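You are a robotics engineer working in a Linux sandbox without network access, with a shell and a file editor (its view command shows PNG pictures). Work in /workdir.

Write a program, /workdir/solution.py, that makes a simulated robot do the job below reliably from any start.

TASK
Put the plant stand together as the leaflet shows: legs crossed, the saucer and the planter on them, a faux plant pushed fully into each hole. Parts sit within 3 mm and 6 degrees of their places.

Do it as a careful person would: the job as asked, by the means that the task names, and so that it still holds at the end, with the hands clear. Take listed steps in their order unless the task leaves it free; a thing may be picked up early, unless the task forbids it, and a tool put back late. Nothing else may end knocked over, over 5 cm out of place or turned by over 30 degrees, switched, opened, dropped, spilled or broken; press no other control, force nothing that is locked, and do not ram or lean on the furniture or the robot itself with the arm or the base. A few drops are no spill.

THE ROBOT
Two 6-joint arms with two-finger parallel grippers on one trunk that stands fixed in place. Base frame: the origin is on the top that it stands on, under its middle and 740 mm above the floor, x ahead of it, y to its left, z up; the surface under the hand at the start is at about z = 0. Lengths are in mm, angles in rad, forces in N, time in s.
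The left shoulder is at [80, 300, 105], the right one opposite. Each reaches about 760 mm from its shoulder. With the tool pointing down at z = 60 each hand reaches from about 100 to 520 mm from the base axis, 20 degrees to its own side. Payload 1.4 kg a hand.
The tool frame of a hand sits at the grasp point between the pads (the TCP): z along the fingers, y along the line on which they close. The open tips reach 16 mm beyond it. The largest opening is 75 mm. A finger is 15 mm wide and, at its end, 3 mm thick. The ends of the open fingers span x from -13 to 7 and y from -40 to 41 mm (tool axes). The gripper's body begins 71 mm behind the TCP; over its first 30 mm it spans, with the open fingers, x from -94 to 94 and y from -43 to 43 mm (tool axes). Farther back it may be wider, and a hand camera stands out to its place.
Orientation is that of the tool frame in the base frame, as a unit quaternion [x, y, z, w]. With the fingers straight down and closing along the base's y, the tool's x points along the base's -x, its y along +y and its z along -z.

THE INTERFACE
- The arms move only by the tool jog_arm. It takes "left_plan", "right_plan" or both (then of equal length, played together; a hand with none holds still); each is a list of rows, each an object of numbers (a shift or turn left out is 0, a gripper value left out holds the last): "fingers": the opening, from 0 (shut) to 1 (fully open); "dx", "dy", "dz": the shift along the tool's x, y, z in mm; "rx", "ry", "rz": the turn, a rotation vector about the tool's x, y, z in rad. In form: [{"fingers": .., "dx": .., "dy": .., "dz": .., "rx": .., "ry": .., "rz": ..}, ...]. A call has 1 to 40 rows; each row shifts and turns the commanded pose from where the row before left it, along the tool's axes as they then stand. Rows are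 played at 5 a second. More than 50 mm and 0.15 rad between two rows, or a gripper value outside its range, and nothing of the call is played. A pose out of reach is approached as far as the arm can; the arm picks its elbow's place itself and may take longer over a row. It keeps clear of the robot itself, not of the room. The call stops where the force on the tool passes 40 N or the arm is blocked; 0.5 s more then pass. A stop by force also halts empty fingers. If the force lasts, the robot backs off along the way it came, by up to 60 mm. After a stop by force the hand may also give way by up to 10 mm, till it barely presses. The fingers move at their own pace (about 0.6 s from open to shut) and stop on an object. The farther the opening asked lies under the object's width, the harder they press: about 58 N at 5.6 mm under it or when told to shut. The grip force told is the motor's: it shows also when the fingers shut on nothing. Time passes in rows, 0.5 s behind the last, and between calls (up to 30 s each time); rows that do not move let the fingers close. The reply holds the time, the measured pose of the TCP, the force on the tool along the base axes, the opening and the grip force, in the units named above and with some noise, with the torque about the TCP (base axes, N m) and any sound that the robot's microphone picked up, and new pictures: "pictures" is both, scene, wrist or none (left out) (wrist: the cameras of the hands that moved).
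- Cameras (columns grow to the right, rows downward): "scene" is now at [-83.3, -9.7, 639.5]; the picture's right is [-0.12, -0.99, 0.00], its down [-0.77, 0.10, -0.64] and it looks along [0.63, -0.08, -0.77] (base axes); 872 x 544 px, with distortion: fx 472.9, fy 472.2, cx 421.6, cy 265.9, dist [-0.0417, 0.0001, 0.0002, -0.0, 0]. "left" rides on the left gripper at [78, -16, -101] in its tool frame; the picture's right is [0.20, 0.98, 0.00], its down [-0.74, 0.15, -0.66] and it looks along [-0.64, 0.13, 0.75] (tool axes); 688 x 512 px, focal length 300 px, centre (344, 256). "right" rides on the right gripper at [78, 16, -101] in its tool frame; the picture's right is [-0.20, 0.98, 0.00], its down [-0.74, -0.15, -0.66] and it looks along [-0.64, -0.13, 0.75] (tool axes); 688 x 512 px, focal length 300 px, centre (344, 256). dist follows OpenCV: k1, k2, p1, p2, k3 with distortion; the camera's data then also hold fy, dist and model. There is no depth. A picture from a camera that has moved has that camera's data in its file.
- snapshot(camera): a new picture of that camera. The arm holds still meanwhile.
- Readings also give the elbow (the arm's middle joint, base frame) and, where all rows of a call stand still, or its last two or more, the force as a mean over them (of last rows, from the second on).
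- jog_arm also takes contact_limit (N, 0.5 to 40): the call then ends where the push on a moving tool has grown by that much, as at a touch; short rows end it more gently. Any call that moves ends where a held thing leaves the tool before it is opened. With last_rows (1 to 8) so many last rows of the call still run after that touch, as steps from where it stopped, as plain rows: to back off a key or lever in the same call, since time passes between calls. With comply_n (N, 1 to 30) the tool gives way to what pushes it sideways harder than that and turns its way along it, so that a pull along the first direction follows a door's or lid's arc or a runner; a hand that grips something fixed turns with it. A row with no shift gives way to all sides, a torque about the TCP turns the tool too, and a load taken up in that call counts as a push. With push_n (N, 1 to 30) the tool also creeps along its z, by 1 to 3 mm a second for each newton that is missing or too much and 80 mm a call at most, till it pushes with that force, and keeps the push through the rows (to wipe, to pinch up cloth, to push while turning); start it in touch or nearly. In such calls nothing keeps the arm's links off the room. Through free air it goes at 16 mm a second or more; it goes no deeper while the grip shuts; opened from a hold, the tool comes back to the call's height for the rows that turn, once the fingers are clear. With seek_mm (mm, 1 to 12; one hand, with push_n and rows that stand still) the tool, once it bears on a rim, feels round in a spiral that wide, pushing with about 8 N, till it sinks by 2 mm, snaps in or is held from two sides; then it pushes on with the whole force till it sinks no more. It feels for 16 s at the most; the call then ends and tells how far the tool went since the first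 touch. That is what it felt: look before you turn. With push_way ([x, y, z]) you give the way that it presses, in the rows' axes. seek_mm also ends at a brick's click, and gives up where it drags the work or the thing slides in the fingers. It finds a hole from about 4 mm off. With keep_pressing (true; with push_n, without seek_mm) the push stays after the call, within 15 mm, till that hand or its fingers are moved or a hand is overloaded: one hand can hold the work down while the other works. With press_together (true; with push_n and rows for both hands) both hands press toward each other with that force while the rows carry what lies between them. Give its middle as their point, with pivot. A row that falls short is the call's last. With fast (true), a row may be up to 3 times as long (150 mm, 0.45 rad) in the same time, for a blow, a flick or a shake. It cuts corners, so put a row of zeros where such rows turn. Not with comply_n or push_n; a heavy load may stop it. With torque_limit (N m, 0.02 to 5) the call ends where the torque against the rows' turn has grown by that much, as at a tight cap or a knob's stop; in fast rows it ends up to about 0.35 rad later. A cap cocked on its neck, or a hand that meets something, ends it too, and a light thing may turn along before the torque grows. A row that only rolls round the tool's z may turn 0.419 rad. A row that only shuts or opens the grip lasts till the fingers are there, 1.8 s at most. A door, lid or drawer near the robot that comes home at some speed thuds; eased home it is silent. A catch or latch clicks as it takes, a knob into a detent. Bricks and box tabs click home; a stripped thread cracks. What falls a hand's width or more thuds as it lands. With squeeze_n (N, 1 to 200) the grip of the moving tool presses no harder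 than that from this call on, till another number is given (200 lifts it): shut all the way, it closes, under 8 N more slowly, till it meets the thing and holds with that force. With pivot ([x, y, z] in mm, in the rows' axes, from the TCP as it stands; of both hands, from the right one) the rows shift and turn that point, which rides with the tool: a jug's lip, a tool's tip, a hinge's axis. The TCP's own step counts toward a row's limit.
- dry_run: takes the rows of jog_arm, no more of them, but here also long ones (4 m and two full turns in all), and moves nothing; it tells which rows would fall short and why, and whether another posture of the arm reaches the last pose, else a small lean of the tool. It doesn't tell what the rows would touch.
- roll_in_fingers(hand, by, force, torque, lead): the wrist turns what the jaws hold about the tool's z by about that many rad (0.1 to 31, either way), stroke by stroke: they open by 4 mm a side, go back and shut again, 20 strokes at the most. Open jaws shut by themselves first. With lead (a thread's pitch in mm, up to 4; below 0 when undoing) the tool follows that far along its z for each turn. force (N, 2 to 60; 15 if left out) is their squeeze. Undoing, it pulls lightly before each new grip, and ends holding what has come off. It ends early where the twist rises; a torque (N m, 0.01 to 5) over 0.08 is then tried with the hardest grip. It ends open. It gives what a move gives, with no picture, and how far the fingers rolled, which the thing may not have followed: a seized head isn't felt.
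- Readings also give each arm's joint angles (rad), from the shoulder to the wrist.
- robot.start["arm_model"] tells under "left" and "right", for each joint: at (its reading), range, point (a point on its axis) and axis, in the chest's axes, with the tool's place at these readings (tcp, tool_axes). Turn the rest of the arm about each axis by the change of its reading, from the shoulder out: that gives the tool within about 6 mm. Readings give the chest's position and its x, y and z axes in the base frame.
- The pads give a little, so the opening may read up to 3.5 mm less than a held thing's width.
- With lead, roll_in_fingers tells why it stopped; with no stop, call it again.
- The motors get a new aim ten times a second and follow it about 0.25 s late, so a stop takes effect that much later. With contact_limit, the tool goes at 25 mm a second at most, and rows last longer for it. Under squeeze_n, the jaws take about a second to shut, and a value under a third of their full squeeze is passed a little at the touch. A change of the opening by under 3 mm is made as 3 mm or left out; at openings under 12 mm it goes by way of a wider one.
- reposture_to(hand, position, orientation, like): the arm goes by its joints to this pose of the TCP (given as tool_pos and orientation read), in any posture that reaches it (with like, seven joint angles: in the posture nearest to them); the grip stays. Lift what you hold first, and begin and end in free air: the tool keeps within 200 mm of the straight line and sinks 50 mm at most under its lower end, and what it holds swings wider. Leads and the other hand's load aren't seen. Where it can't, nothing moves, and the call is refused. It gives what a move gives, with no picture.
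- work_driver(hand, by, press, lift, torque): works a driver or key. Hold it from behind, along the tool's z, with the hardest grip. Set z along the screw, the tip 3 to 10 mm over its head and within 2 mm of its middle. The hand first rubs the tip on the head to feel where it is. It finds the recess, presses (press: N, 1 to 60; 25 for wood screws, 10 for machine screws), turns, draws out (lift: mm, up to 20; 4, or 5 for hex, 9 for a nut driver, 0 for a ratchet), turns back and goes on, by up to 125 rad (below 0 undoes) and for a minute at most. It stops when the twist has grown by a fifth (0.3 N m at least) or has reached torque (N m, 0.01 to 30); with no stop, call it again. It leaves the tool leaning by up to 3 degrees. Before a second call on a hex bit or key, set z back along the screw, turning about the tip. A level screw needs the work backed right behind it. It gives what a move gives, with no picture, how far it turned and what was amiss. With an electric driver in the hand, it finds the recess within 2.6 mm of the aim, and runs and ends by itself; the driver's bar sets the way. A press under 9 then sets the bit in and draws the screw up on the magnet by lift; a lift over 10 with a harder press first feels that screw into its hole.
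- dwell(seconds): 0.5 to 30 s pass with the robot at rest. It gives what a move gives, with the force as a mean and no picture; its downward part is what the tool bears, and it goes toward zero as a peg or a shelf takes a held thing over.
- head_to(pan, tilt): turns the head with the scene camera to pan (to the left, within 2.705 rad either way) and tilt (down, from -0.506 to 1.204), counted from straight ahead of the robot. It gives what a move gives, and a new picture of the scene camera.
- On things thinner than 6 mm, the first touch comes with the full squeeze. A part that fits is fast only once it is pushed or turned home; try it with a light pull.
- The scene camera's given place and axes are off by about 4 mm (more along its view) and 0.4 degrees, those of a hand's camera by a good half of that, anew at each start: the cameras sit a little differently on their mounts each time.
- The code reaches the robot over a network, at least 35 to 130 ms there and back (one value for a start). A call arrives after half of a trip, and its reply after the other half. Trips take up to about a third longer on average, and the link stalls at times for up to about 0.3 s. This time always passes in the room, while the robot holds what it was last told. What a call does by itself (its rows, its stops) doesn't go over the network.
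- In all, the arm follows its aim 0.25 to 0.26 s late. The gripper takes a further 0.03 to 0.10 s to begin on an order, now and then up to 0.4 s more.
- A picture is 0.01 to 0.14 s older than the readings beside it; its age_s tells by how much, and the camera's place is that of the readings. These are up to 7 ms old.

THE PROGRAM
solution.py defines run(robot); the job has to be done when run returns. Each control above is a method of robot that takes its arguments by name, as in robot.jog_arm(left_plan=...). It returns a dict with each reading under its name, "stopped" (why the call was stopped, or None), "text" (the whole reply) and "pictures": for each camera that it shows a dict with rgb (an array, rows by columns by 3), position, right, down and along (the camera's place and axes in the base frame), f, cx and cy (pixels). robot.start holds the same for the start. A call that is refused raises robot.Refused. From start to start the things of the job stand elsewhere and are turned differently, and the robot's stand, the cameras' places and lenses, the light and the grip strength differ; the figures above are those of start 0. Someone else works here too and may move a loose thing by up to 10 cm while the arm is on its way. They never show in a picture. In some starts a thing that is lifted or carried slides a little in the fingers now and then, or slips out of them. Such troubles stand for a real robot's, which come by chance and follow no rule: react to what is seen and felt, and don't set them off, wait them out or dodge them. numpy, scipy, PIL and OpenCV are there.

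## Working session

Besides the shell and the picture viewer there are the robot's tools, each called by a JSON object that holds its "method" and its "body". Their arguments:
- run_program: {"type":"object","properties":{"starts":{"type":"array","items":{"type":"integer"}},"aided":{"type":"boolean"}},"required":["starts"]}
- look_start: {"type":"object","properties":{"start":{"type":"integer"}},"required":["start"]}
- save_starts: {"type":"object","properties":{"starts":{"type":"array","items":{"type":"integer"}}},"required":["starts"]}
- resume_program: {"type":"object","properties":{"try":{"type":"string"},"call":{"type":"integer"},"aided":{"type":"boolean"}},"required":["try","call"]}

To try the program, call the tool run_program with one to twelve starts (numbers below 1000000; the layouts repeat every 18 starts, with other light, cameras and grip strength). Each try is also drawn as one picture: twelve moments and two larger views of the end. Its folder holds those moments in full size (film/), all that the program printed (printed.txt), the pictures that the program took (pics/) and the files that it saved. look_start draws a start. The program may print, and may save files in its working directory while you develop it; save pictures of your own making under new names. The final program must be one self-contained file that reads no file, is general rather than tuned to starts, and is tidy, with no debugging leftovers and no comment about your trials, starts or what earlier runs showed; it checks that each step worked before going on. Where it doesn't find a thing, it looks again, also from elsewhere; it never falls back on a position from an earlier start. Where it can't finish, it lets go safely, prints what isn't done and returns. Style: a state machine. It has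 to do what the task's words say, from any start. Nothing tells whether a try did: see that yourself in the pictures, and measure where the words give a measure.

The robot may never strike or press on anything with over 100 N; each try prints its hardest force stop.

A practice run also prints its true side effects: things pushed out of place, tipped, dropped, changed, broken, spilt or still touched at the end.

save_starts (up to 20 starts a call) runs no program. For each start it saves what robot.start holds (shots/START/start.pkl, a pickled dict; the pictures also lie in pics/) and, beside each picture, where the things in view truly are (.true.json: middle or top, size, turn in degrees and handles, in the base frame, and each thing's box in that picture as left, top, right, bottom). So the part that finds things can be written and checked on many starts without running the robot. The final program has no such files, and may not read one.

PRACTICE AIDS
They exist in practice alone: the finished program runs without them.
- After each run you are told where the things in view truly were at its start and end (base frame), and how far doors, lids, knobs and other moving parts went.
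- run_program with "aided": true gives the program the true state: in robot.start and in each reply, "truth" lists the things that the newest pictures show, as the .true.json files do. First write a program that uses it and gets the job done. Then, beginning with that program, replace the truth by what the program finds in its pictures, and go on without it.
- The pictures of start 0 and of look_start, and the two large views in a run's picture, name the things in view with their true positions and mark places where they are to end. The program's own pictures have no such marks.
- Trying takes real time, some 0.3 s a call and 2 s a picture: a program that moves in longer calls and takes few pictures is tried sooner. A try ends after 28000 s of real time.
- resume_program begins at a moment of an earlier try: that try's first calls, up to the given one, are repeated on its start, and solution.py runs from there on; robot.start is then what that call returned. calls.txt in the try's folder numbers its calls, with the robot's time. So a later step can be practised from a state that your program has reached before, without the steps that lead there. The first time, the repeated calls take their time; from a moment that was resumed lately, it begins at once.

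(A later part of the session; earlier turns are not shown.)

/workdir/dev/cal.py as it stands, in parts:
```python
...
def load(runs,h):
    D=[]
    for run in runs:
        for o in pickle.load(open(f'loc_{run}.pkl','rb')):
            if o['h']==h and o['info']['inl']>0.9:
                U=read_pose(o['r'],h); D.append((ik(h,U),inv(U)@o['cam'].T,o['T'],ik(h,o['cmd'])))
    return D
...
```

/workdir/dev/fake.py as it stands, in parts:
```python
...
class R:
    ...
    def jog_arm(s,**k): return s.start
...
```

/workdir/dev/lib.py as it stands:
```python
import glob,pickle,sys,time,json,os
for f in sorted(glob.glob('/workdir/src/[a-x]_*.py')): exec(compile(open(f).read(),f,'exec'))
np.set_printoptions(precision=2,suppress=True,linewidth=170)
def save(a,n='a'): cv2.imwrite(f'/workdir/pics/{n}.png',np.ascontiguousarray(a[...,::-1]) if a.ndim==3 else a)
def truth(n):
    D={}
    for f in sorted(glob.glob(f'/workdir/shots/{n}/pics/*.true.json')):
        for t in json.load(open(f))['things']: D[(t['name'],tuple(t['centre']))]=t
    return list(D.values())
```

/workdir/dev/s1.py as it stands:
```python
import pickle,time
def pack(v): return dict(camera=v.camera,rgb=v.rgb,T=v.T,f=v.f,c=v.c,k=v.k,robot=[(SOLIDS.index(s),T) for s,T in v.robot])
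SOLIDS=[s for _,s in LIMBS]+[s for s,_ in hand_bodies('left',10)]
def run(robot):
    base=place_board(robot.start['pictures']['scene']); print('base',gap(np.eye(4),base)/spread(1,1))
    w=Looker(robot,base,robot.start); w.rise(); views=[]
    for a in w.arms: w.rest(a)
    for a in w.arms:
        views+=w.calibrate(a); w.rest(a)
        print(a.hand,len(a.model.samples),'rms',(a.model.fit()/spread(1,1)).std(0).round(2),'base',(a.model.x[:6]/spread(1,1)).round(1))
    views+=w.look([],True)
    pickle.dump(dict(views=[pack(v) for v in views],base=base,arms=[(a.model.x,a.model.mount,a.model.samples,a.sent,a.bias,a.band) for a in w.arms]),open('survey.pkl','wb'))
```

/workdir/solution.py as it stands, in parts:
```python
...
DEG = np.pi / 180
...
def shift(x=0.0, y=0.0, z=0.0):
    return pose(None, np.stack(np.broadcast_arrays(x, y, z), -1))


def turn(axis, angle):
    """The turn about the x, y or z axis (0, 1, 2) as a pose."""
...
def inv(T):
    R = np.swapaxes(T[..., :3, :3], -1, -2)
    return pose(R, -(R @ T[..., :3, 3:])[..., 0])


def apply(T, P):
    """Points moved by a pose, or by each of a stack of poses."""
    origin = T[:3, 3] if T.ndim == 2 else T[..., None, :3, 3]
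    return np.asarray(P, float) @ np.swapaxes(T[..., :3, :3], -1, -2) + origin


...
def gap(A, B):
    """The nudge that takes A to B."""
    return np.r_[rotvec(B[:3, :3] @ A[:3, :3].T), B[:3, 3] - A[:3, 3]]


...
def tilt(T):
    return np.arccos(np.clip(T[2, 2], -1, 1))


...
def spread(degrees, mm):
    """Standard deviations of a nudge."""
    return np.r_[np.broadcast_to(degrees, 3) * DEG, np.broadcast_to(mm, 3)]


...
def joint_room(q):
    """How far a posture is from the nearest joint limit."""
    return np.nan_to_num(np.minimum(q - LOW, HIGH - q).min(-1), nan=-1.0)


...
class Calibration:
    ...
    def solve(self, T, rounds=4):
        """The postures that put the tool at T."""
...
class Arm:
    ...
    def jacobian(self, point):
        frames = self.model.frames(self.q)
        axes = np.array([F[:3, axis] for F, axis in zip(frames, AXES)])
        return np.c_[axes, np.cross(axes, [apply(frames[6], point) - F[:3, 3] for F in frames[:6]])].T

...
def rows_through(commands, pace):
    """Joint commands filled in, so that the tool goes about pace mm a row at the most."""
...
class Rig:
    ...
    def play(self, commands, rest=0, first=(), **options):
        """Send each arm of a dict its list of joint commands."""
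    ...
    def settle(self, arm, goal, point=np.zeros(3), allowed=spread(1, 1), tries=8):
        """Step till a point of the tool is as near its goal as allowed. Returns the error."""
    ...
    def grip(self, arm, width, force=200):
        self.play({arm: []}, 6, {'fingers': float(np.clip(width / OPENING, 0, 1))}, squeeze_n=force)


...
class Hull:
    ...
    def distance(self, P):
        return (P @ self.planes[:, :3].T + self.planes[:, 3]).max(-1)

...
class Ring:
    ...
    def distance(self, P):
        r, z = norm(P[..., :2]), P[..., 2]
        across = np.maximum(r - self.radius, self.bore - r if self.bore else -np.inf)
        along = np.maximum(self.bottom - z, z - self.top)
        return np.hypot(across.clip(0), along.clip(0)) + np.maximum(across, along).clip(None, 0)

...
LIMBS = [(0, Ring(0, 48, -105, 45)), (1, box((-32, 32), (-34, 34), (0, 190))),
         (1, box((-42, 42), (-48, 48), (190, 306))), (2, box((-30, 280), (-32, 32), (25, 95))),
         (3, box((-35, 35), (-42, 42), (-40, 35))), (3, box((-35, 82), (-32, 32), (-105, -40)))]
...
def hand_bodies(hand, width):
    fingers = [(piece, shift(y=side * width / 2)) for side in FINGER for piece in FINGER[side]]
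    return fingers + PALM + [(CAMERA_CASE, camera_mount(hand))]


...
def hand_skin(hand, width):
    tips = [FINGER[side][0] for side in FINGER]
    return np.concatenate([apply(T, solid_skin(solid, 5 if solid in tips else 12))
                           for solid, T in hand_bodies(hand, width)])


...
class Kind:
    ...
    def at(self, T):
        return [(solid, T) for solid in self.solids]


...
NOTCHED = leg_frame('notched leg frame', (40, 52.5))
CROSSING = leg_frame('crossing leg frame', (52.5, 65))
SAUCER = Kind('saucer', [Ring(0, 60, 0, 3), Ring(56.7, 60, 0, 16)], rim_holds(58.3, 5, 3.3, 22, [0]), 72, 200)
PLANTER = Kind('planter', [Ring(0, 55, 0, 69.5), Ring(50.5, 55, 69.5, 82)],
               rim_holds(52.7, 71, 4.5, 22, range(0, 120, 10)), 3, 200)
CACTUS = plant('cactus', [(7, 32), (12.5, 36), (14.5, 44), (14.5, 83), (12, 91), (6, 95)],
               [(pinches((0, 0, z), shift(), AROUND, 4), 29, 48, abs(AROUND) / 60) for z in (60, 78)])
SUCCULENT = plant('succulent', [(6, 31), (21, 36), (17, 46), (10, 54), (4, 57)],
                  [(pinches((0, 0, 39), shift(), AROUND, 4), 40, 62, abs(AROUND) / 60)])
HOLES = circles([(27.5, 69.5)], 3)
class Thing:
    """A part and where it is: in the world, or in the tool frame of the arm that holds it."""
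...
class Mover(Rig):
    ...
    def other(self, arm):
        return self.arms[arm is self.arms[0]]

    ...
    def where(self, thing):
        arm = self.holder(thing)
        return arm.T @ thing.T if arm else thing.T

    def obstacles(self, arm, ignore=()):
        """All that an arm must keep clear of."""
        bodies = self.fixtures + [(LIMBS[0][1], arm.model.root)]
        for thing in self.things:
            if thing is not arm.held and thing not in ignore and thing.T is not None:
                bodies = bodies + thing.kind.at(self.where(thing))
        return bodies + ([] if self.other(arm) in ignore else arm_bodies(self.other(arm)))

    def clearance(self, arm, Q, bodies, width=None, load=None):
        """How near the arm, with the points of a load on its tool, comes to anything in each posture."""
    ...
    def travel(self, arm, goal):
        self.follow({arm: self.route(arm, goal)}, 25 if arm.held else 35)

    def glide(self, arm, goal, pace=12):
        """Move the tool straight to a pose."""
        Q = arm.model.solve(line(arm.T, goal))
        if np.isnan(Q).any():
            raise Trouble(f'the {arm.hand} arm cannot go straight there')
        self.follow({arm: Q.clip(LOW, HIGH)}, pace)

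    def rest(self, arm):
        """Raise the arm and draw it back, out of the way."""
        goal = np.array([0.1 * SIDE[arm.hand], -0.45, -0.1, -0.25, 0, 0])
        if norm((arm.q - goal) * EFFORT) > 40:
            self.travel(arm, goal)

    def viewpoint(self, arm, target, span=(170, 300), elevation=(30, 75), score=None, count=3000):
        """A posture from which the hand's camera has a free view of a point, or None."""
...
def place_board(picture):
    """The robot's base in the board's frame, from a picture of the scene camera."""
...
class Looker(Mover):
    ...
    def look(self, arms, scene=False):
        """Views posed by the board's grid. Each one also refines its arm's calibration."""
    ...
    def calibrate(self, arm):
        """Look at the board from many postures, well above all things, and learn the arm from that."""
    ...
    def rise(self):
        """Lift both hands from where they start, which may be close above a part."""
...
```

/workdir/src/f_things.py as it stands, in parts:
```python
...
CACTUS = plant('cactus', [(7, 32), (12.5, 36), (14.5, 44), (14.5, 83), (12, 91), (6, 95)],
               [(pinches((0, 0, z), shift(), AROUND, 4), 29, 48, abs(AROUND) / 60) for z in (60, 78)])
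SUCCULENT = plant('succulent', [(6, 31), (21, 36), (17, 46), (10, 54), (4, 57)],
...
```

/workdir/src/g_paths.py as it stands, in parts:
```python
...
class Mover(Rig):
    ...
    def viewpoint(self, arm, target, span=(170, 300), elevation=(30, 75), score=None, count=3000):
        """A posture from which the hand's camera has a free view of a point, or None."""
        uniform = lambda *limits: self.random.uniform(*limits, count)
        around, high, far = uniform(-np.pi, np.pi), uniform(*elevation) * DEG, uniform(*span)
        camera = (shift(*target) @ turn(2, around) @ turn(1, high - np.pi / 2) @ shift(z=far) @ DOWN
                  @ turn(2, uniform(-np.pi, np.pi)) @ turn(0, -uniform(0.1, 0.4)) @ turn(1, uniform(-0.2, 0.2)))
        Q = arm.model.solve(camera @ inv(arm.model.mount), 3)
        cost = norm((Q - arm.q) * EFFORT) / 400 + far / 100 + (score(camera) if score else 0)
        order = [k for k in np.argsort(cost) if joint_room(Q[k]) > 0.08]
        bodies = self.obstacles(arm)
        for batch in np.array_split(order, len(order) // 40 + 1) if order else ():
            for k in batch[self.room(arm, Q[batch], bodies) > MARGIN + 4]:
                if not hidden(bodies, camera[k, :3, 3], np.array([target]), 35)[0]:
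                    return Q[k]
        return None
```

{"method": "run_program", "body": {"starts": [0,4,5,7]}}

```text
start 0: the program crashed; ended at 11 s after 5 calls; force stops 0; side effects: none; picture: runs/017_start0/film.png
truly, at the start (base frame, mm): crossing leg frame middle [428.0, -197.0, 69.0], turned 0.0 degrees; gilt saucer middle [266.0, 264.0, 14.0], turned 158.0 degrees; white planter middle [435.0, 290.0, 47.0], turned 170.0 degrees; faux cactus middle [436.0, 11.0, 21.0], turned 13.0 degrees; faux succulent middle [256.0, -356.0, 29.0], turned 55.0 degrees; faux succulent middle [124.0, -200.0, 29.0], turned 85.0 degrees; plant stand leaflet middle [638.0, 262.0, 133.0], turned -90.0 degrees; notched leg frame middle [368.0, 3.0, 69.0], turned -90.0 degrees; planter project board middle [368.0, 3.0, 15.0], turned -90.0 degrees
truly, at the end (base frame, mm): crossing leg frame middle [428.0, -197.0, 69.0], turned 0.0 degrees; gilt saucer middle [266.0, 264.0, 14.0], turned 158.0 degrees; white planter middle [435.0, 290.0, 47.0], turned 170.0 degrees; faux cactus middle [436.0, 11.0, 21.0], turned 13.0 degrees; faux succulent middle [256.0, -356.0, 29.0], turned 55.0 degrees; faux succulent middle [124.0, -200.0, 29.0], turned 85.0 degrees; notched leg frame middle [368.0, 3.0, 69.0], turned -90.0 degrees; plant stand leaflet middle [638.0, 262.0, 133.0], turned -90.0 degrees; planter project board middle [368.0, 3.0, 15.0], turned -90.0 degrees
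base [-5.16379150e-01  2.33643961e-02 -1.81480671e-01 -3.68604527e+02
 -5.72265940e+00 -2.47849344e+00]
  return _methods._mean(a, axis=axis, dtype=dtype,
  ret = ret.dtype.type(ret / rcount)
Traceback (most recent call last):
  File "solution.py", line 1069, in run
    views+=w.calibrate(a); w.rest(a)
           ~~~~~~~~~~~^^^
  File "solution.py", line 1025, in calibrate
    model.mount = fit_mount(arm.hand, [view for view, *_ in shots])
                  ~~~~~~~~~^^^^^^^^^^^^^^^^^^^^^^^^^^^^^^^^^^^^^^^^
  File "solution.py", line 375, in fit_mount
    side, project = np.sign(P[:, 1:2]), views[0].project
                                        ~~~~~^^^
IndexError: list index out of range

start 4: the program crashed; ended at 11 s after 5 calls; force stops 0; side effects: none; picture: runs/017_start4/film.png
truly, at the start (base frame, mm): crossing leg frame middle [428.0, -97.0, 69.0], turned 0.0 degrees; gilt saucer middle [277.0, 349.0, 14.0], turned 62.0 degrees; white planter middle [452.0, 301.0, 47.0], turned -134.0 degrees; faux cactus middle [260.0, 231.0, 21.0], turned 125.0 degrees; faux succulent middle [222.0, -77.0, 35.0], turned -109.0 degrees; faux succulent middle [166.0, -170.0, 28.0], turned 143.0 degrees; notched leg frame middle [368.0, 103.0, 69.0], turned -90.0 degrees; planter project board middle [368.0, 103.0, 15.0], turned -90.0 degrees; plant stand leaflet middle [649.0, 367.0, 133.0], turned -90.0 degrees
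truly, at the end (base frame, mm): crossing leg frame middle [428.0, -97.0, 69.0], turned 0.0 degrees; gilt saucer middle [277.0, 349.0, 14.0], turned 62.0 degrees; white planter middle [452.0, 301.0, 47.0], turned -134.0 degrees; faux cactus middle [260.0, 231.0, 21.0], turned 125.0 degrees; faux succulent middle [222.0, -77.0, 35.0], turned -109.0 degrees; faux succulent middle [166.0, -170.0, 28.0], turned 143.0 degrees; notched leg frame middle [368.0, 103.0, 69.0], turned -90.0 degrees; planter project board middle [368.0, 103.0, 15.0], turned -90.0 degrees; plant stand leaflet middle [649.0, 367.0, 133.0], turned -90.0 degrees
base [ 4.60140473e-01 -1.94695746e-01 -3.01969833e-01 -3.64799370e+02
 -9.72258780e+01 -5.24546412e+00]
  return _methods._mean(a, axis=axis, dtype=dtype,
  ret = ret.dtype.type(ret / rcount)
Traceback (most recent call last):
  File "solution.py", line 1069, in run
    views+=w.calibrate(a); w.rest(a)
           ~~~~~~~~~~~^^^
  File "solution.py", line 1025, in calibrate
    model.mount = fit_mount(arm.hand, [view for view, *_ in shots])
                  ~~~~~~~~~^^^^^^^^^^^^^^^^^^^^^^^^^^^^^^^^^^^^^^^^
  File "solution.py", line 375, in fit_mount
    side, project = np.sign(P[:, 1:2]), views[0].project
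                                        ~~~~~^^^
IndexError: list index out of range

start 5: the program crashed; ended at 10 s after 5 calls; force stops 0; side effects: none; picture: runs/017_start5/film.png
truly, at the start (base frame, mm): crossing leg frame middle [428.0, 3.0, 69.0], turned 0.0 degrees; gilt saucer middle [247.0, 374.0, 14.0], turned -134.0 degrees; white planter middle [442.0, 472.0, 47.0], turned 41.0 degrees; faux cactus middle [480.0, 236.0, 21.0], turned -106.0 degrees; faux succulent middle [133.0, -9.0, 28.0], turned -122.0 degrees; faux succulent middle [118.0, -88.0, 29.0], turned 88.0 degrees; notched leg frame middle [368.0, 203.0, 69.0], turned -90.0 degrees; planter project board middle [368.0, 203.0, 15.0], turned -90.0 degrees; plant stand leaflet middle [638.0, 462.0, 133.0], turned -90.0 degrees
truly, at the end (base frame, mm): crossing leg frame middle [428.0, 3.0, 69.0], turned 0.0 degrees; gilt saucer middle [247.0, 374.0, 14.0], turned -134.0 degrees; white planter middle [442.0, 472.0, 47.0], turned 41.0 degrees; faux cactus middle [480.0, 236.0, 21.0], turned -106.0 degrees; faux succulent middle [133.0, -9.0, 28.0], turned -122.0 degrees; faux succulent middle [118.0, -88.0, 29.0], turned 88.0 degrees; notched leg frame middle [368.0, 203.0, 69.0], turned -90.0 degrees; planter project board middle [368.0, 203.0, 15.0], turned -90.0 degrees
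base [ 8.29981772e-02  1.32772685e-01  4.47862647e-01 -3.73147663e+02
 -2.05564483e+02 -3.70606967e+00]
  return _methods._mean(a, axis=axis, dtype=dtype,
  ret = ret.dtype.type(ret / rcount)
Traceback (most recent call last):
  File "solution.py", line 1069, in run
    views+=w.calibrate(a); w.rest(a)
           ~~~~~~~~~~~^^^
  File "solution.py", line 1025, in calibrate
    model.mount = fit_mount(arm.hand, [view for view, *_ in shots])
                  ~~~~~~~~~^^^^^^^^^^^^^^^^^^^^^^^^^^^^^^^^^^^^^^^^
  File "solution.py", line 375, in fit_mount
    side, project = np.sign(P[:, 1:2]), views[0].project
                                        ~~~~~^^^
IndexError: list index out of range

start 7: the program crashed; ended at 11 s after 5 calls; force stops 0; side effects: none; picture: runs/017_start7/film.png
truly, at the start (base frame, mm): crossing leg frame middle [428.0, -297.0, 69.0], turned 0.0 degrees; gilt saucer middle [278.0, 107.0, 14.0], turned 38.0 degrees; white planter middle [448.0, 118.0, 47.0], turned -90.0 degrees; faux cactus middle [319.0, -98.0, 21.0], turned 36.0 degrees; faux succulent middle [225.0, -324.0, 35.0], turned 83.0 degrees; notched leg frame middle [368.0, -97.0, 69.0], turned -90.0 degrees; planter project board middle [368.0, -97.0, 15.0], turned -90.0 degrees; plant stand leaflet middle [649.0, 178.0, 133.0], turned -91.0 degrees
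truly, at the end (base frame, mm): crossing leg frame middle [428.0, -297.0, 69.0], turned 0.0 degrees; gilt saucer middle [278.0, 107.0, 14.0], turned 38.0 degrees; white planter middle [448.0, 118.0, 47.0], turned -90.0 degrees; faux cactus middle [319.0, -98.0, 21.0], turned 36.0 degrees; faux succulent middle [225.0, -324.0, 35.0], turned 83.0 degrees; faux succulent middle [153.0, -349.0, 29.0], turned -156.0 degrees; notched leg frame middle [368.0, -97.0, 69.0], turned -90.0 degrees; planter project board middle [368.0, -97.0, 15.0], turned -90.0 degrees; plant stand leaflet middle [649.0, 178.0, 133.0], turned -91.0 degrees
base [ 1.10328799e-01 -9.52733218e-02  3.33518287e-02 -3.60106724e+02
  9.93883385e+01 -7.86192476e+00]
  return _methods._mean(a, axis=axis, dtype=dtype,
  ret = ret.dtype.type(ret / rcount)
Traceback (most recent call last):
  File "solution.py", line 1069, in run
    views+=w.calibrate(a); w.rest(a)
           ~~~~~~~~~~~^^^
  File "solution.py", line 1025, in calibrate
    model.mount = fit_mount(arm.hand, [view for view, *_ in shots])
                  ~~~~~~~~~^^^^^^^^^^^^^^^^^^^^^^^^^^^^^^^^^^^^^^^^
  File "solution.py", line 375, in fit_mount
    side, project = np.sign(P[:, 1:2]), views[0].project
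                                        ~~~~~^^^
IndexError: list index out of range
```

```bash
cd /workdir/dev; sed -i 's/if not hidden(bodies, camera\[k/if not hidden(bodies[len(self.fixtures):], camera[k/' ../src/g_paths.py; cat ../src/[a-x]_*.py s1.py > ../solution.py
```

```text
(no output)
```

{"method": "run_program", "body": {"starts": [0,4,5,7]}}

```text
start 0: the program ran to its end; ended at 107 s after 40 calls; force stops 0; side effects: none; picture: runs/018_start0/film.png
truly, at the start (base frame, mm): crossing leg frame middle [428.0, -197.0, 69.0], turned 0.0 degrees; gilt saucer middle [266.0, 264.0, 14.0], turned 158.0 degrees; white planter middle [435.0, 290.0, 47.0], turned 170.0 degrees; faux cactus middle [436.0, 11.0, 21.0], turned 13.0 degrees; faux succulent middle [256.0, -356.0, 29.0], turned 55.0 degrees; faux succulent middle [124.0, -200.0, 29.0], turned 85.0 degrees; plant stand leaflet middle [638.0, 262.0, 133.0], turned -90.0 degrees; notched leg frame middle [368.0, 3.0, 69.0], turned -90.0 degrees; planter project board middle [368.0, 3.0, 15.0], turned -90.0 degrees
truly, at the end (base frame, mm): crossing leg frame middle [428.0, -197.0, 69.0], turned 0.0 degrees; gilt saucer middle [266.0, 264.0, 14.0], turned 158.0 degrees; white planter middle [435.0, 290.0, 47.0], turned 170.0 degrees; faux cactus middle [436.0, 11.0, 21.0], turned 13.0 degrees; faux succulent middle [256.0, -356.0, 29.0], turned 55.0 degrees; faux succulent middle [124.0, -200.0, 29.0], turned 85.0 degrees; notched leg frame middle [368.0, 3.0, 69.0], turned -90.0 degrees; plant stand leaflet middle [638.0, 262.0, 133.0], turned -90.0 degrees; planter project board middle [368.0, 3.0, 15.0], turned -90.0 degrees
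base [-5.16379150e-01  2.33643961e-02 -1.81480671e-01 -3.68604527e+02
 -5.72265940e+00 -2.47849344e+00]
left 8 rms [0.07 0.08 0.09 0.38 0.38 0.43] base [ 0.6 -0.9 -0.3 -2.1  0.  -2.5]
right 8 rms [0.07 0.1  0.15 0.43 0.27 0.84] base [ 0.4 -0.3  1.  12.7  4.2 -7.4]

start 4: the program ran to its end; ended at 107 s after 41 calls; force stops 0; side effects: none; picture: runs/018_start4/film.png
truly, at the start (base frame, mm): crossing leg frame middle [428.0, -97.0, 69.0], turned 0.0 degrees; gilt saucer middle [277.0, 349.0, 14.0], turned 62.0 degrees; white planter middle [452.0, 301.0, 47.0], turned -134.0 degrees; faux cactus middle [260.0, 231.0, 21.0], turned 125.0 degrees; faux succulent middle [222.0, -77.0, 35.0], turned -109.0 degrees; faux succulent middle [166.0, -170.0, 28.0], turned 143.0 degrees; notched leg frame middle [368.0, 103.0, 69.0], turned -90.0 degrees; planter project board middle [368.0, 103.0, 15.0], turned -90.0 degrees; plant stand leaflet middle [649.0, 367.0, 133.0], turned -90.0 degrees
truly, at the end (base frame, mm): crossing leg frame middle [428.0, -97.0, 69.0], turned 0.0 degrees; gilt saucer middle [277.0, 349.0, 14.0], turned 62.0 degrees; white planter middle [452.0, 301.0, 47.0], turned -134.0 degrees; faux cactus middle [260.0, 231.0, 21.0], turned 125.0 degrees; faux succulent middle [222.0, -77.0, 35.0], turned -109.0 degrees; faux succulent middle [166.0, -170.0, 28.0], turned 143.0 degrees; notched leg frame middle [368.0, 103.0, 69.0], turned -90.0 degrees; planter project board middle [368.0, 103.0, 15.0], turned -90.0 degrees; plant stand leaflet middle [649.0, 367.0, 133.0], turned -90.0 degrees
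base [ 4.60140473e-01 -1.94695746e-01 -3.01969833e-01 -3.64799370e+02
 -9.72258780e+01 -5.24546412e+00]
left 8 rms [0.09 0.07 0.06 0.44 0.22 0.31] base [-0.4 -0.1  0.1 -8.5 -5.  -5.8]
right 8 rms [0.11 0.08 0.11 0.61 0.63 0.5 ] base [-0.3 -0.7  0.   9.3 -0.9 -2.9]

start 5: the program ran to its end; ended at 121 s after 42 calls; force stops 0; side effects: none; picture: runs/018_start5/film.png
truly, at the start (base frame, mm): crossing leg frame middle [428.0, 3.0, 69.0], turned 0.0 degrees; gilt saucer middle [247.0, 374.0, 14.0], turned -134.0 degrees; white planter middle [442.0, 472.0, 47.0], turned 41.0 degrees; faux cactus middle [480.0, 236.0, 21.0], turned -106.0 degrees; faux succulent middle [133.0, -9.0, 28.0], turned -122.0 degrees; faux succulent middle [118.0, -88.0, 29.0], turned 88.0 degrees; notched leg frame middle [368.0, 203.0, 69.0], turned -90.0 degrees; planter project board middle [368.0, 203.0, 15.0], turned -90.0 degrees; plant stand leaflet middle [638.0, 462.0, 133.0], turned -90.0 degrees
truly, at the end (base frame, mm): crossing leg frame middle [428.0, 3.0, 69.0], turned 0.0 degrees; gilt saucer middle [247.0, 374.0, 14.0], turned -134.0 degrees; white planter middle [442.0, 472.0, 47.0], turned 41.0 degrees; faux cactus middle [480.0, 236.0, 21.0], turned -106.0 degrees; faux succulent middle [133.0, -9.0, 28.0], turned -122.0 degrees; faux succulent middle [118.0, -88.0, 29.0], turned 88.0 degrees; notched leg frame middle [368.0, 203.0, 69.0], turned -90.0 degrees; planter project board middle [368.0, 203.0, 15.0], turned -90.0 degrees; plant stand leaflet middle [638.0, 462.0, 133.0], turned -90.0 degrees
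base [ 8.29981772e-02  1.32772685e-01  4.47862647e-01 -3.73147663e+02
 -2.05564483e+02 -3.70606967e+00]
left 8 rms [0.08 0.09 0.07 0.31 0.56 0.2 ] base [-0.2 -1.1  0.1  8.2  1.1 -4.4]
right 8 rms [0.09 0.1  0.06 0.46 0.37 0.51] base [ 0.1 -1.4 -0.9 -6.4  0.9 -1.4]

start 7: the program ran to its end; ended at 99 s after 37 calls; force stops 0; side effects: none; picture: runs/018_start7/film.png
truly, at the start (base frame, mm): crossing leg frame middle [428.0, -297.0, 69.0], turned 0.0 degrees; gilt saucer middle [278.0, 107.0, 14.0], turned 38.0 degrees; white planter middle [448.0, 118.0, 47.0], turned -90.0 degrees; faux cactus middle [319.0, -98.0, 21.0], turned 36.0 degrees; faux succulent middle [225.0, -324.0, 35.0], turned 83.0 degrees; notched leg frame middle [368.0, -97.0, 69.0], turned -90.0 degrees; planter project board middle [368.0, -97.0, 15.0], turned -90.0 degrees; plant stand leaflet middle [649.0, 178.0, 133.0], turned -91.0 degrees
truly, at the end (base frame, mm): crossing leg frame middle [428.0, -297.0, 69.0], turned 0.0 degrees; gilt saucer middle [278.0, 107.0, 14.0], turned 38.0 degrees; white planter middle [448.0, 118.0, 47.0], turned -90.0 degrees; faux cactus middle [319.0, -98.0, 21.0], turned 36.0 degrees; faux succulent middle [225.0, -324.0, 35.0], turned 83.0 degrees; faux succulent middle [153.0, -349.0, 29.0], turned -156.0 degrees; notched leg frame middle [368.0, -97.0, 69.0], turned -90.0 degrees; planter project board middle [368.0, -97.0, 15.0], turned -90.0 degrees
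base [ 1.10328799e-01 -9.52733218e-02  3.33518287e-02 -3.60106724e+02
  9.93883385e+01 -7.86192476e+00]
left 8 rms [0.1  0.14 0.06 0.82 0.86 0.47] base [ 0.1 -0.9  0.8  5.5 -2.1 -2.8]
right 6 rms [0.05 0.05 0.05 0.21 0.14 0.85] base [ 0.4 -0.5 -0.2 -1.9  1.4 -0.6]
```

```bash
cd /workdir/src; cat > k_grasps.py <<'EOF'
# ---------------------------------------------------------------- grasps

def raised(T, height):
    return shift(z=height) @ T


class Chooser(Looker):
    """Chooses how to hold a part."""

    def grasp_costs(self, arm, thing, T, rise, openings):
        """The cost of each grasp, in each of the part's like turns, with the part at T.

        The hand has to come and go along the vertical, by rise. What can't be done costs infinity.
        """
        kind = thing.kind
        tools = T @ kind.turns @ kind.grasps[:, None]
        costs = np.zeros(tools.shape[:2])
        around = self.obstacles(arm, (thing, self.other(arm)))
        for height in (0, rise, 0.5 * rise, 0.2 * rise):
            for opening in np.unique(openings):
                live = np.isfinite(costs) & (openings == opening)[:, None]
                Q = arm.model.solve(raised(tools[live], height), 3)
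                cost, good = np.full(len(Q), np.inf), joint_room(Q) > 0.05
                if good.any():
                    room = self.clearance(arm, Q[good], around, opening)
                    own = distance(kind.at(T), apply(raised(tools[live][good], height), hand_skin(arm.hand, opening)), 5.0)
                    cramp = np.exp(-joint_room(Q[good]) / 0.1) + 2 * np.exp(-room / 4)
                    cost[good] = np.where((room > 1.5) & (own.min(1) > 1), cramp, np.inf)
                costs[live] = np.maximum(costs[live], cost)
        return costs
EOF
cd ../dev; cat > x1.py <<'EOF'
import pickle,time
np.set_printoptions(precision=2,suppress=True,linewidth=170)
SOLIDS=[s for _,s in LIMBS]+[s for s,_ in hand_bodies('left',10)]
def pack(v): return dict(camera=v.camera,rgb=v.rgb,T=v.T,f=v.f,c=v.c,k=v.k,robot=[(SOLIDS.index(s),T) for s,T in v.robot])
KINDS={'notched leg frame':(NOTCHED,62.5),'crossing leg frame':(CROSSING,62.5),'gilt saucer':(SAUCER,8),'white planter':(PLANTER,41),'faux cactus':(CACTUS,49),'faux succulent':(SUCCULENT,28.5)}
def tlist(r):
    t=r['truth']
    return t['things'] if isinstance(t,dict) else t
def from_truth(t,mat):
    kind,h=KINDS[t['name']]; c=np.array(t['centre'])-[mat[0],mat[1],6]
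    T=shift(*c)@turn(2,(t['yaw']+(90 if kind is PLANTER else 0))*DEG)@turn(0,t['tilt']*DEG)@shift(z=-h)
    if not t['tilt']: T[2,3]=0 if T[2,3]>-3 else -6
    return Thing(kind,T)
LOG=[]
class W(Chooser):
    def see(self,arms,scene=False,tag=''):
        vs=self.look(arms,scene)
        r=self.robot.jog_arm(left_plan=[{}],pictures='scene')
        LOG.append(dict(tag=tag,views=[pack(v) for v in vs],things=[(t.kind.name,self.where(t)) for t in self.things],truth=tlist(r),tools=[a.T for a in self.arms]))
        pickle.dump(LOG,open('log.pkl','wb'))
        print(tag,[(t['name'].split()[-2 if 'leg' not in t['name'] else 0],*(np.array(t['centre'])-[*self.mat[:2],6]).tolist(),t['yaw'],t['tilt']) for t in tlist(r) if t['name'] in self.names])
    def choose(self,thing,rise):
        best=(np.inf,)
        for arm in self.arms:
            k=thing.kind
            a=self.grasp_costs(arm,thing,thing.T,50,k.openings); b=self.grasp_costs(arm,thing,thing.goal,rise,k.widths+10)
            tot=a.min(1)+b.min(1)+k.costs; c=np.argmin(tot)
            print(arm.hand,k.name,'feasible',np.isfinite(a).any(1).sum(),np.isfinite(b).any(1).sum(),np.isfinite(tot).sum(),'best',c,tot[c])
            if tot[c]<best[0]: best=(tot[c],arm,c,a[c].argmin(),b[c].argmin())
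        return best
    def move(self,thing,rise,entry,push=0):
        k=thing.kind; self.names=[n for n in KINDS if KINDS[n][0] in (k,NOTCHED)]
        cost,arm,c,s,g=self.choose(thing,rise); other=self.other(arm)
        self.rest(other)
        G=thing.T@k.turns[s]@k.grasps[c]; goal=thing.goal@k.turns[g]@k.grasps[c]
        print('grasp',arm.hand,G[:3,3],'z',G[:3,2],'y',G[:3,1],'goal',goal[:3,3],goal[:3,2])
        self.grip(arm,k.openings[c]); self.travel(arm,arm.model.solve(raised(G,50))); self.see([arm],tag='hover')
        self.glide(arm,raised(G,22)); self.settle(arm,raised(G,22),allowed=spread(1.5,[1.5,1.5,4])); self.glide(arm,G)
        print('at grasp',self.settle(arm,G,allowed=spread(1.5,1)) /spread(1,1))
        before=arm.T
        self.grip(arm,0,k.squeeze); self.play({arm:[]},4); print('width',arm.width,self.reply[arm.hand+'_finger_force'],gap(before,arm.T)/spread(1,1))
        thing.T=inv(arm.T)@thing.T@k.turns[s]; arm.held=thing
        self.glide(arm,raised(arm.T,50)); self.see([arm],tag='lifted'); print('   model',apply(self.where(thing),[0,0,KINDS[self.names[-1]][1]]),arm.width)
        goal=thing.goal@k.turns[g]@inv(thing.T); point=thing.T[:3,3]
        self.travel(arm,arm.model.solve(raised(goal,rise))); self.glide(arm,raised(goal,entry+8))
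        q=self.viewpoint(other,apply(thing.goal,[0,0,entry+10]),(150,300),(15,50))
        if q is not None: self.travel(other,q)
        self.see([arm,other],tag='above')
        print('settled',self.settle(arm,raised(goal,entry+6),point,spread(1.5,[.5,.5,3]))/spread(1,1))
        self.see([arm,other],tag='settled'); print('   model',apply(self.where(thing),[0,0,KINDS[self.names[-1]][1]]),arm.width)
        self.glide(arm,raised(goal,-3),6); print('down',gap(thing.goal@k.turns[g],self.where(thing))/spread(1,1),arm.force)
        self.see([arm,other],tag='down')
        if push: self.push(arm,thing,push)
        self.grip(arm,k.widths[c]+12,k.squeeze); arm.held=None; thing.T=thing.goal
        self.glide(arm,raised(arm.T,rise)); self.see([other],tag='released')
    def push(self,arm,thing,F):
        K=np.array([80,80,80,10,10,10.])*1000
        for f in np.arange(4,F+1,4):
            J=arm.jacobian(thing.T[:3,3]); sent=arm.q+arm.bias+J[3:].T@[0,0,-f]/K
            self.play({arm:rows_through([arm.sent,sent],10)},2)
            print('push',f,(gap(thing.goal,self.where(thing))/spread(1,1))[3:],tilt(self.where(thing))/DEG,self.reply[arm.hand+'_mean force'] if arm.hand+'_mean force' in self.reply else arm.force,arm.width)
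        self.play({arm:rows_through([arm.sent,arm.q+arm.bias],10)},2); self.see([arm,self.other(arm)],tag='pushed')
def begin(robot):
    base=place_board(robot.start['pictures']['scene'])
    w=W(robot,base,robot.start); w.rise(); w.names=list(KINDS)
    for a in w.arms: w.rest(a)
    for a in w.arms: w.calibrate(a); w.rest(a)
    T=tlist(robot.jog_arm(left_plan=[{}],pictures='scene')); w.mat=[t for t in T if 'board' in t['name']][0]['centre']
    w.things=[from_truth(t,w.mat) for t in T if t['name'] in KINDS]
    return w,lambda k:[t for t in w.things if t.kind is k]
EOF
cat > x1r.py <<'EOF'
def run(robot):
    w,of=begin(robot)
    t=of(CROSSING)[0]; t.goal=shift(); w.move(t,90,25)
    t=of(SAUCER)[0]; t.goal=shift(z=65); w.move(t,75,60)
    t=of(PLANTER)[0]; t.goal=shift(z=68); w.move(t,72,13)
    for t,h in zip(of(SUCCULENT)+of(CACTUS),(1,2,0)):
        t.goal=shift(*HOLES[h][:2],115.5); w.move(t,50,22,24)
EOF
cat ../src/[a-x]_*.py x1.py x1r.py > ../solution.py; python - <<'EOF'
exec(open('lib.py').read()); exec(open('x1.py').read())
for n in (11,1):
    st=pickle.load(open(f'../shots/{n}/start.pkl','rb')); T=truth(n); mat=[t for t in T if 'board' in t['name']][0]['centre']
    w=W(None,shift(-mat[0],-mat[1],-6),st); w.things=[from_truth(t,mat) for t in T if t['name'] in KINDS]; of=lambda k:[t for t in w.things if t.kind is k]
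    for t,g,r in [(of(CROSSING)[0],shift(),90),(of(SAUCER)[0],shift(z=65),75),(of(PLANTER)[0],shift(z=68),72)]+[(t,shift(*HOLES[h][:2],115.5),50) for t,h in zip(of(SUCCULENT)+of(CACTUS),(1,2,0))]:
        t.goal=g; t0=time.time(); b=w.choose(t,r); print('  ',b[0],time.time()-t0); t.T=g
EOF
```

```text
left crossing leg frame feasible 4 19 4 best 96 0.03779081647472481
right crossing leg frame feasible 23 21 11 best 95 0.016416642714393966
   0.016416642714393966 0.11518287658691406
left saucer feasible 16 7 7 best 4 0.6106787722053058
right saucer feasible 16 8 8 best 13 0.6677566296339188
   0.6106787722053058 0.7668278217315674
left planter feasible 150 60 60 best 109 0.3667500875010964
right planter feasible 4 58 4 best 63 0.537659157822134
   0.3667500875010964 0.22656774520874023
left succulent feasible 8 6 4 best 19 1.1087807323379477
right succulent feasible 8 4 0 best 0 inf
   1.1087807323379477 0.24414348602294922
left succulent feasible 0 1 0 best 0 inf
right succulent feasible 11 6 4 best 19 1.1078702784994312
   1.1078702784994312 0.2301168441772461
left cactus feasible 0 22 0 best 0 inf
right cactus feasible 2 21 2 best 22 2.1232544641798743
   2.1232544641798743 0.536717414855957
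left crossing leg frame feasible 10 31 10 best 95 0.01112685859632689
right crossing leg frame feasible 34 18 13 best 95 0.021749025084349248
   0.01112685859632689 0.10000014305114746
left saucer feasible 16 9 9 best 11 0.6455495046505383
right saucer feasible 2 4 0 best 0 inf
   0.6455495046505383 0.6499392986297607
left planter feasible 151 76 76 best 181 0.3408971445297535
right planter feasible 0 34 0 best 0 inf
   0.3408971445297535 0.21198749542236328
left succulent feasible 10 6 4 best 19 1.0909386825650647
right succulent feasible 11 4 1 best 22 2.1958685763026535
   1.0909386825650647 0.3357992172241211
left succulent feasible 7 0 0 best 0 inf
right succulent feasible 9 5 1 best 20 1.9105687068288315
   1.9105687068288315 0.2396245002746582
left cactus feasible 0 20 0 best 0 inf
right cactus feasible 6 16 3 best 12 2.6352029507799357
   2.6352029507799357 0.4437539577484131
```

```bash
cd /workdir/dev; sed -i 's/pinches((0, 0, z), shift(), AROUND, 4), 29/pinches((0, 0, z), shift(), AROUND, 8), 29/' ../src/f_things.py; cat ../src/[a-x]_*.py x1.py x1r.py > ../solution.py
```

```text
(no output)
```

{"method": "run_program", "body": {"starts": [11,1], "aided": true}}

```text
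start 11: the program crashed; ended at 532 s after 274 calls; force stops 0; side effects: ps cactus is still touched; picture: runs/019_start11/film.png
truly, at the start (base frame, mm): crossing leg frame middle [428.0, -197.0, 69.0], turned 0.0 degrees; gilt saucer middle [248.0, 176.0, 14.0], turned 81.0 degrees; white planter middle [448.0, 218.0, 47.0], turned -90.0 degrees; faux cactus middle [472.0, -14.0, 21.0], turned 23.0 degrees; faux succulent middle [123.0, -174.0, 29.0], turned 106.0 degrees; faux succulent middle [243.0, -381.0, 29.0], turned 49.0 degrees; plant stand leaflet middle [644.0, 209.0, 133.0], turned -92.0 degrees; notched leg frame middle [368.0, 3.0, 69.0], turned -90.0 degrees; planter project board middle [368.0, 3.0, 15.0], turned -90.0 degrees
truly, at the end (base frame, mm): crossing leg frame middle [368.0, 4.0, 69.0], turned 1.0 degrees; gilt saucer middle [367.0, 3.0, 80.0], turned 140.0 degrees; white planter middle [368.0, 3.0, 117.0], turned -93.0 degrees; faux cactus middle [397.0, 2.0, 171.0], turned 93.0 degrees; faux succulent middle [356.0, 29.0, 150.0], turned 155.0 degrees; faux succulent middle [353.0, -21.0, 150.0], turned 152.0 degrees; notched leg frame middle [369.0, 3.0, 69.0], turned -89.0 degrees; planter project board middle [368.0, 3.0, 15.0], turned -90.0 degrees; plant stand leaflet middle [644.0, 209.0, 133.0], turned -92.0 degrees
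[1.35, 1.82, 7.12] 41.4
push 12 [-1.27  1.8   3.36] 0.7650214460984914 [-0.23, -0.31, 9.08] 41.4
push 16 [-1.76  1.47  3.02] 0.6425876927138319 [-3.76, -2.93, 9.94] 41.4
push 20 [-2.2   0.84  2.7 ] 0.5738449928595128 [-1.12, -0.84, 15.54] 41.4
push 24 [-2.86  0.39  1.99] 0.5444560007409468 [-0.48, 0.08, 19.53] 41.4
pushed [('faux', -14.0, 26.0, 145.0, 155.0, 0), ('faux', -16.0, -24.0, 145.0, 152.0, 0), ('notched', 0.0, 0.0, 63.0, -89.0, 0)]
released [('faux', -14.0, 26.0, 145.0, 155.0, 0), ('faux', -16.0, -24.0, 145.0, 152.0, 0), ('notched', 0.0, 0.0, 63.0, -89.0, 0)]
left cactus feasible 0 20 0 best 0 inf
right cactus feasible 6 22 6 best 22 1.4674877070122654
grasp right [110.31 -31.86  21.13] z [-0.25  0.59 -0.77] y [ 0.92  0.39 -0.  ] goal [ 21.37   0.   180.64] [ 0.77  0.   -0.64]
hover [('faux', 111.0, -14.0, 15.0, 23.0, 90), ('notched', 0.0, 0.0, 63.0, -89.0, 0)]
at grasp [-0.67 -0.01  0.11  0.37  0.11 -0.41]
width 28.1 16.2 [-0.    0.    0.01 -0.03  0.25  0.2 ]
lifted [('faux', 107.0, -17.0, 62.0, 23.0, 90), ('notched', 0.0, 0.0, 63.0, -89.0, 0)]
   model [106.78 -15.89  62.31] 28.1
above [('faux', 29.0, -2.0, 194.0, 93.0, 1), ('notched', 0.0, 0.0, 63.0, -89.0, 0)]
settled [-0.62 -0.38 -0.12 -0.2   0.37 -0.5 ]
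settled [('faux', 28.0, -1.0, 193.0, 93.0, 1), ('notched', 0.0, 0.0, 63.0, -89.0, 0)]
   model [ 27.99  -0.73 192.73] 28.1
down [ 0.37  0.13 -0.02  0.35 -0.25  0.15] [1.7 3.5 4.2]
down [('faux', 29.0, -1.0, 165.0, 93.0, 1), ('notched', 1.0, 0.0, 63.0, -89.0, 0)]
push 4 [ 1.5  -1.17 -0.01] 0.4621014942029928 [0.48, 0.55, 4.24] 28.1
push 8 [ 0.95 -0.66 -0.32] 0.5649304564550455 [0.23, 0.89, 7.81] 28.1
Traceback (most recent call last):
  File "solution.py", line 1167, in run
    t.goal=shift(*HOLES[h][:2],115.5); w.move(t,50,22,24)
                                       ~~~~~~^^^^^^^^^^^^
  File "solution.py", line 1143, in move
    if push: self.push(arm,thing,push)
             ~~~~~~~~~^^^^^^^^^^^^^^^^
  File "solution.py", line 1150, in push
    self.play({arm:rows_through([arm.sent,sent],10)},2)
    ~~~~~~~~~^^^^^^^^^^^^^^^^^^^^^^^^^^^^^^^^^^^^^^^^^^
  File "solution.py", line 598, in play
    raise Trouble(f'the arm was stopped: {self.reply["stopped"] or "out of reach"}')
<run_path>.Trouble: the arm was stopped: out of reach

start 1: the program crashed; ended at 401 s after 185 calls; force stops 0; side effects: none; picture: runs/019_start1/film.png
truly, at the start (base frame, mm): crossing leg frame middle [428.0, -97.0, 69.0], turned 0.0 degrees; gilt saucer middle [243.0, 322.0, 14.0], turned 142.0 degrees; white planter middle [449.0, 359.0, 47.0], turned 60.0 degrees; faux cactus middle [506.0, -32.0, 21.0], turned -53.0 degrees; faux succulent middle [103.0, -88.0, 29.0], turned -120.0 degrees; faux succulent middle [157.0, -196.0, 29.0], turned 52.0 degrees; notched leg frame middle [368.0, 103.0, 69.0], turned -90.0 degrees; planter project board middle [368.0, 103.0, 15.0], turned -90.0 degrees; plant stand leaflet middle [647.0, 370.0, 133.0], turned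 -90.0 degrees
truly, at the end (base frame, mm): crossing leg frame middle [368.0, 100.0, 69.0], turned -2.0 degrees; gilt saucer middle [367.0, 102.0, 80.0], turned 44.0 degrees; white planter middle [367.0, 102.0, 117.0], turned 31.0 degrees; faux cactus middle [510.0, -38.0, 21.0], turned -53.0 degrees; faux succulent middle [353.0, 126.0, 151.0], turned -29.0 degrees; faux succulent middle [157.0, -196.0, 29.0], turned 52.0 degrees; notched leg frame middle [368.0, 100.0, 69.0], turned -92.0 degrees; planter project board middle [368.0, 103.0, 15.0], turned -90.0 degrees; plant stand leaflet middle [647.0, 370.0, 133.0], turned -90.0 degrees
.08927075426893
right succulent feasible 11 4 1 best 22 2.1845987161393654
grasp left [-264.12 -189.95   36.76] z [-0.22 -0.26 -0.94] y [ 0.77 -0.64  0.  ] goal [-14.8   24.7  158.26] [ 0.26 -0.22 -0.94]
hover [('faux', -265.0, -191.0, 23.0, -120.0, 0), ('faux', -211.0, -299.0, 23.0, 52.0, 0), ('notched', 0.0, -3.0, 63.0, -92.0, 0)]
at grasp [-0.12  0.56  0.2   0.32 -0.19 -0.43]
width 41.8 16.3 [ 0.    0.   -0.   -0.01 -0.21  0.1 ]
lifted [('faux', -265.0, -191.0, 67.0, -120.0, 1), ('faux', -211.0, -299.0, 23.0, 52.0, 0), ('notched', 0.0, -3.0, 63.0, -92.0, 0)]
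   model [-265.14 -190.43   66.55] 41.8
above [('faux', -13.0, 23.0, 171.0, -30.0, 1), ('faux', -211.0, -299.0, 23.0, 52.0, 0), ('notched', 0.0, -3.0, 63.0, -92.0, 0)]
settled [-0.16 -0.38 -0.27 -0.07 -0.37 -0.16]
settled [('faux', -13.0, 23.0, 172.0, -29.0, 0), ('faux', -211.0, -299.0, 23.0, 52.0, 0), ('notched', 0.0, -3.0, 63.0, -92.0, 0)]
   model [-13.29  23.88 172.29] 41.8
down [-0.55  0.01  0.25 -1.41 -0.61  0.92] [0.4 0.2 2.8]
down [('faux', -15.0, 23.0, 145.0, -29.0, 0), ('faux', -211.0, -299.0, 23.0, 52.0, 0), ('notched', 0.0, -3.0, 63.0, -92.0, 0)]
push 4 [-1.29 -0.42  0.73] 0.540132779602929 [-1.81, -0.24, 2.01] 41.8
push 8 [-1.65 -0.58  0.65] 0.5574869749210771 [-0.4, 0.14, 5.8] 41.8
push 12 [-1.32 -0.14  0.48] 0.5814684215516928 [-1.78, 0.55, 8.42] 41.8
push 16 [-1.54 -0.21  0.39] 0.4830169463042363 [-0.59, -1.02, 13.97] 41.8
push 20 [-2.59 -0.32 -0.13] 0.3958137878750545 [-2.24, 0.73, 16.44] 41.8
push 24 [-4.13  0.12 -1.56] 0.607659274432154 [-0.36, 0.6, 20.12] 41.8
pushed [('faux', -15.0, 23.0, 145.0, -29.0, 0), ('faux', -211.0, -299.0, 23.0, 52.0, 0), ('notched', 0.0, -3.0, 63.0, -92.0, 0)]
released [('faux', -15.0, 23.0, 145.0, -29.0, 0), ('faux', -211.0, -299.0, 23.0, 52.0, 0), ('notched', 0.0, -3.0, 63.0, -92.0, 0)]
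left succulent feasible 6 0 0 best 0 inf
right succulent feasible 6 5 0 best 0 inf
Traceback (most recent call last):
  File "solution.py", line 1167, in run
    t.goal=shift(*HOLES[h][:2],115.5); w.move(t,50,22,24)
                                       ~~~~~~^^^^^^^^^^^^
  File "solution.py", line 1123, in move
    cost,arm,c,s,g=self.choose(thing,rise); other=self.other(arm)
    ^^^^^^^^^^^^^^
ValueError: not enough values to unpack (expected 5, got 1)
```

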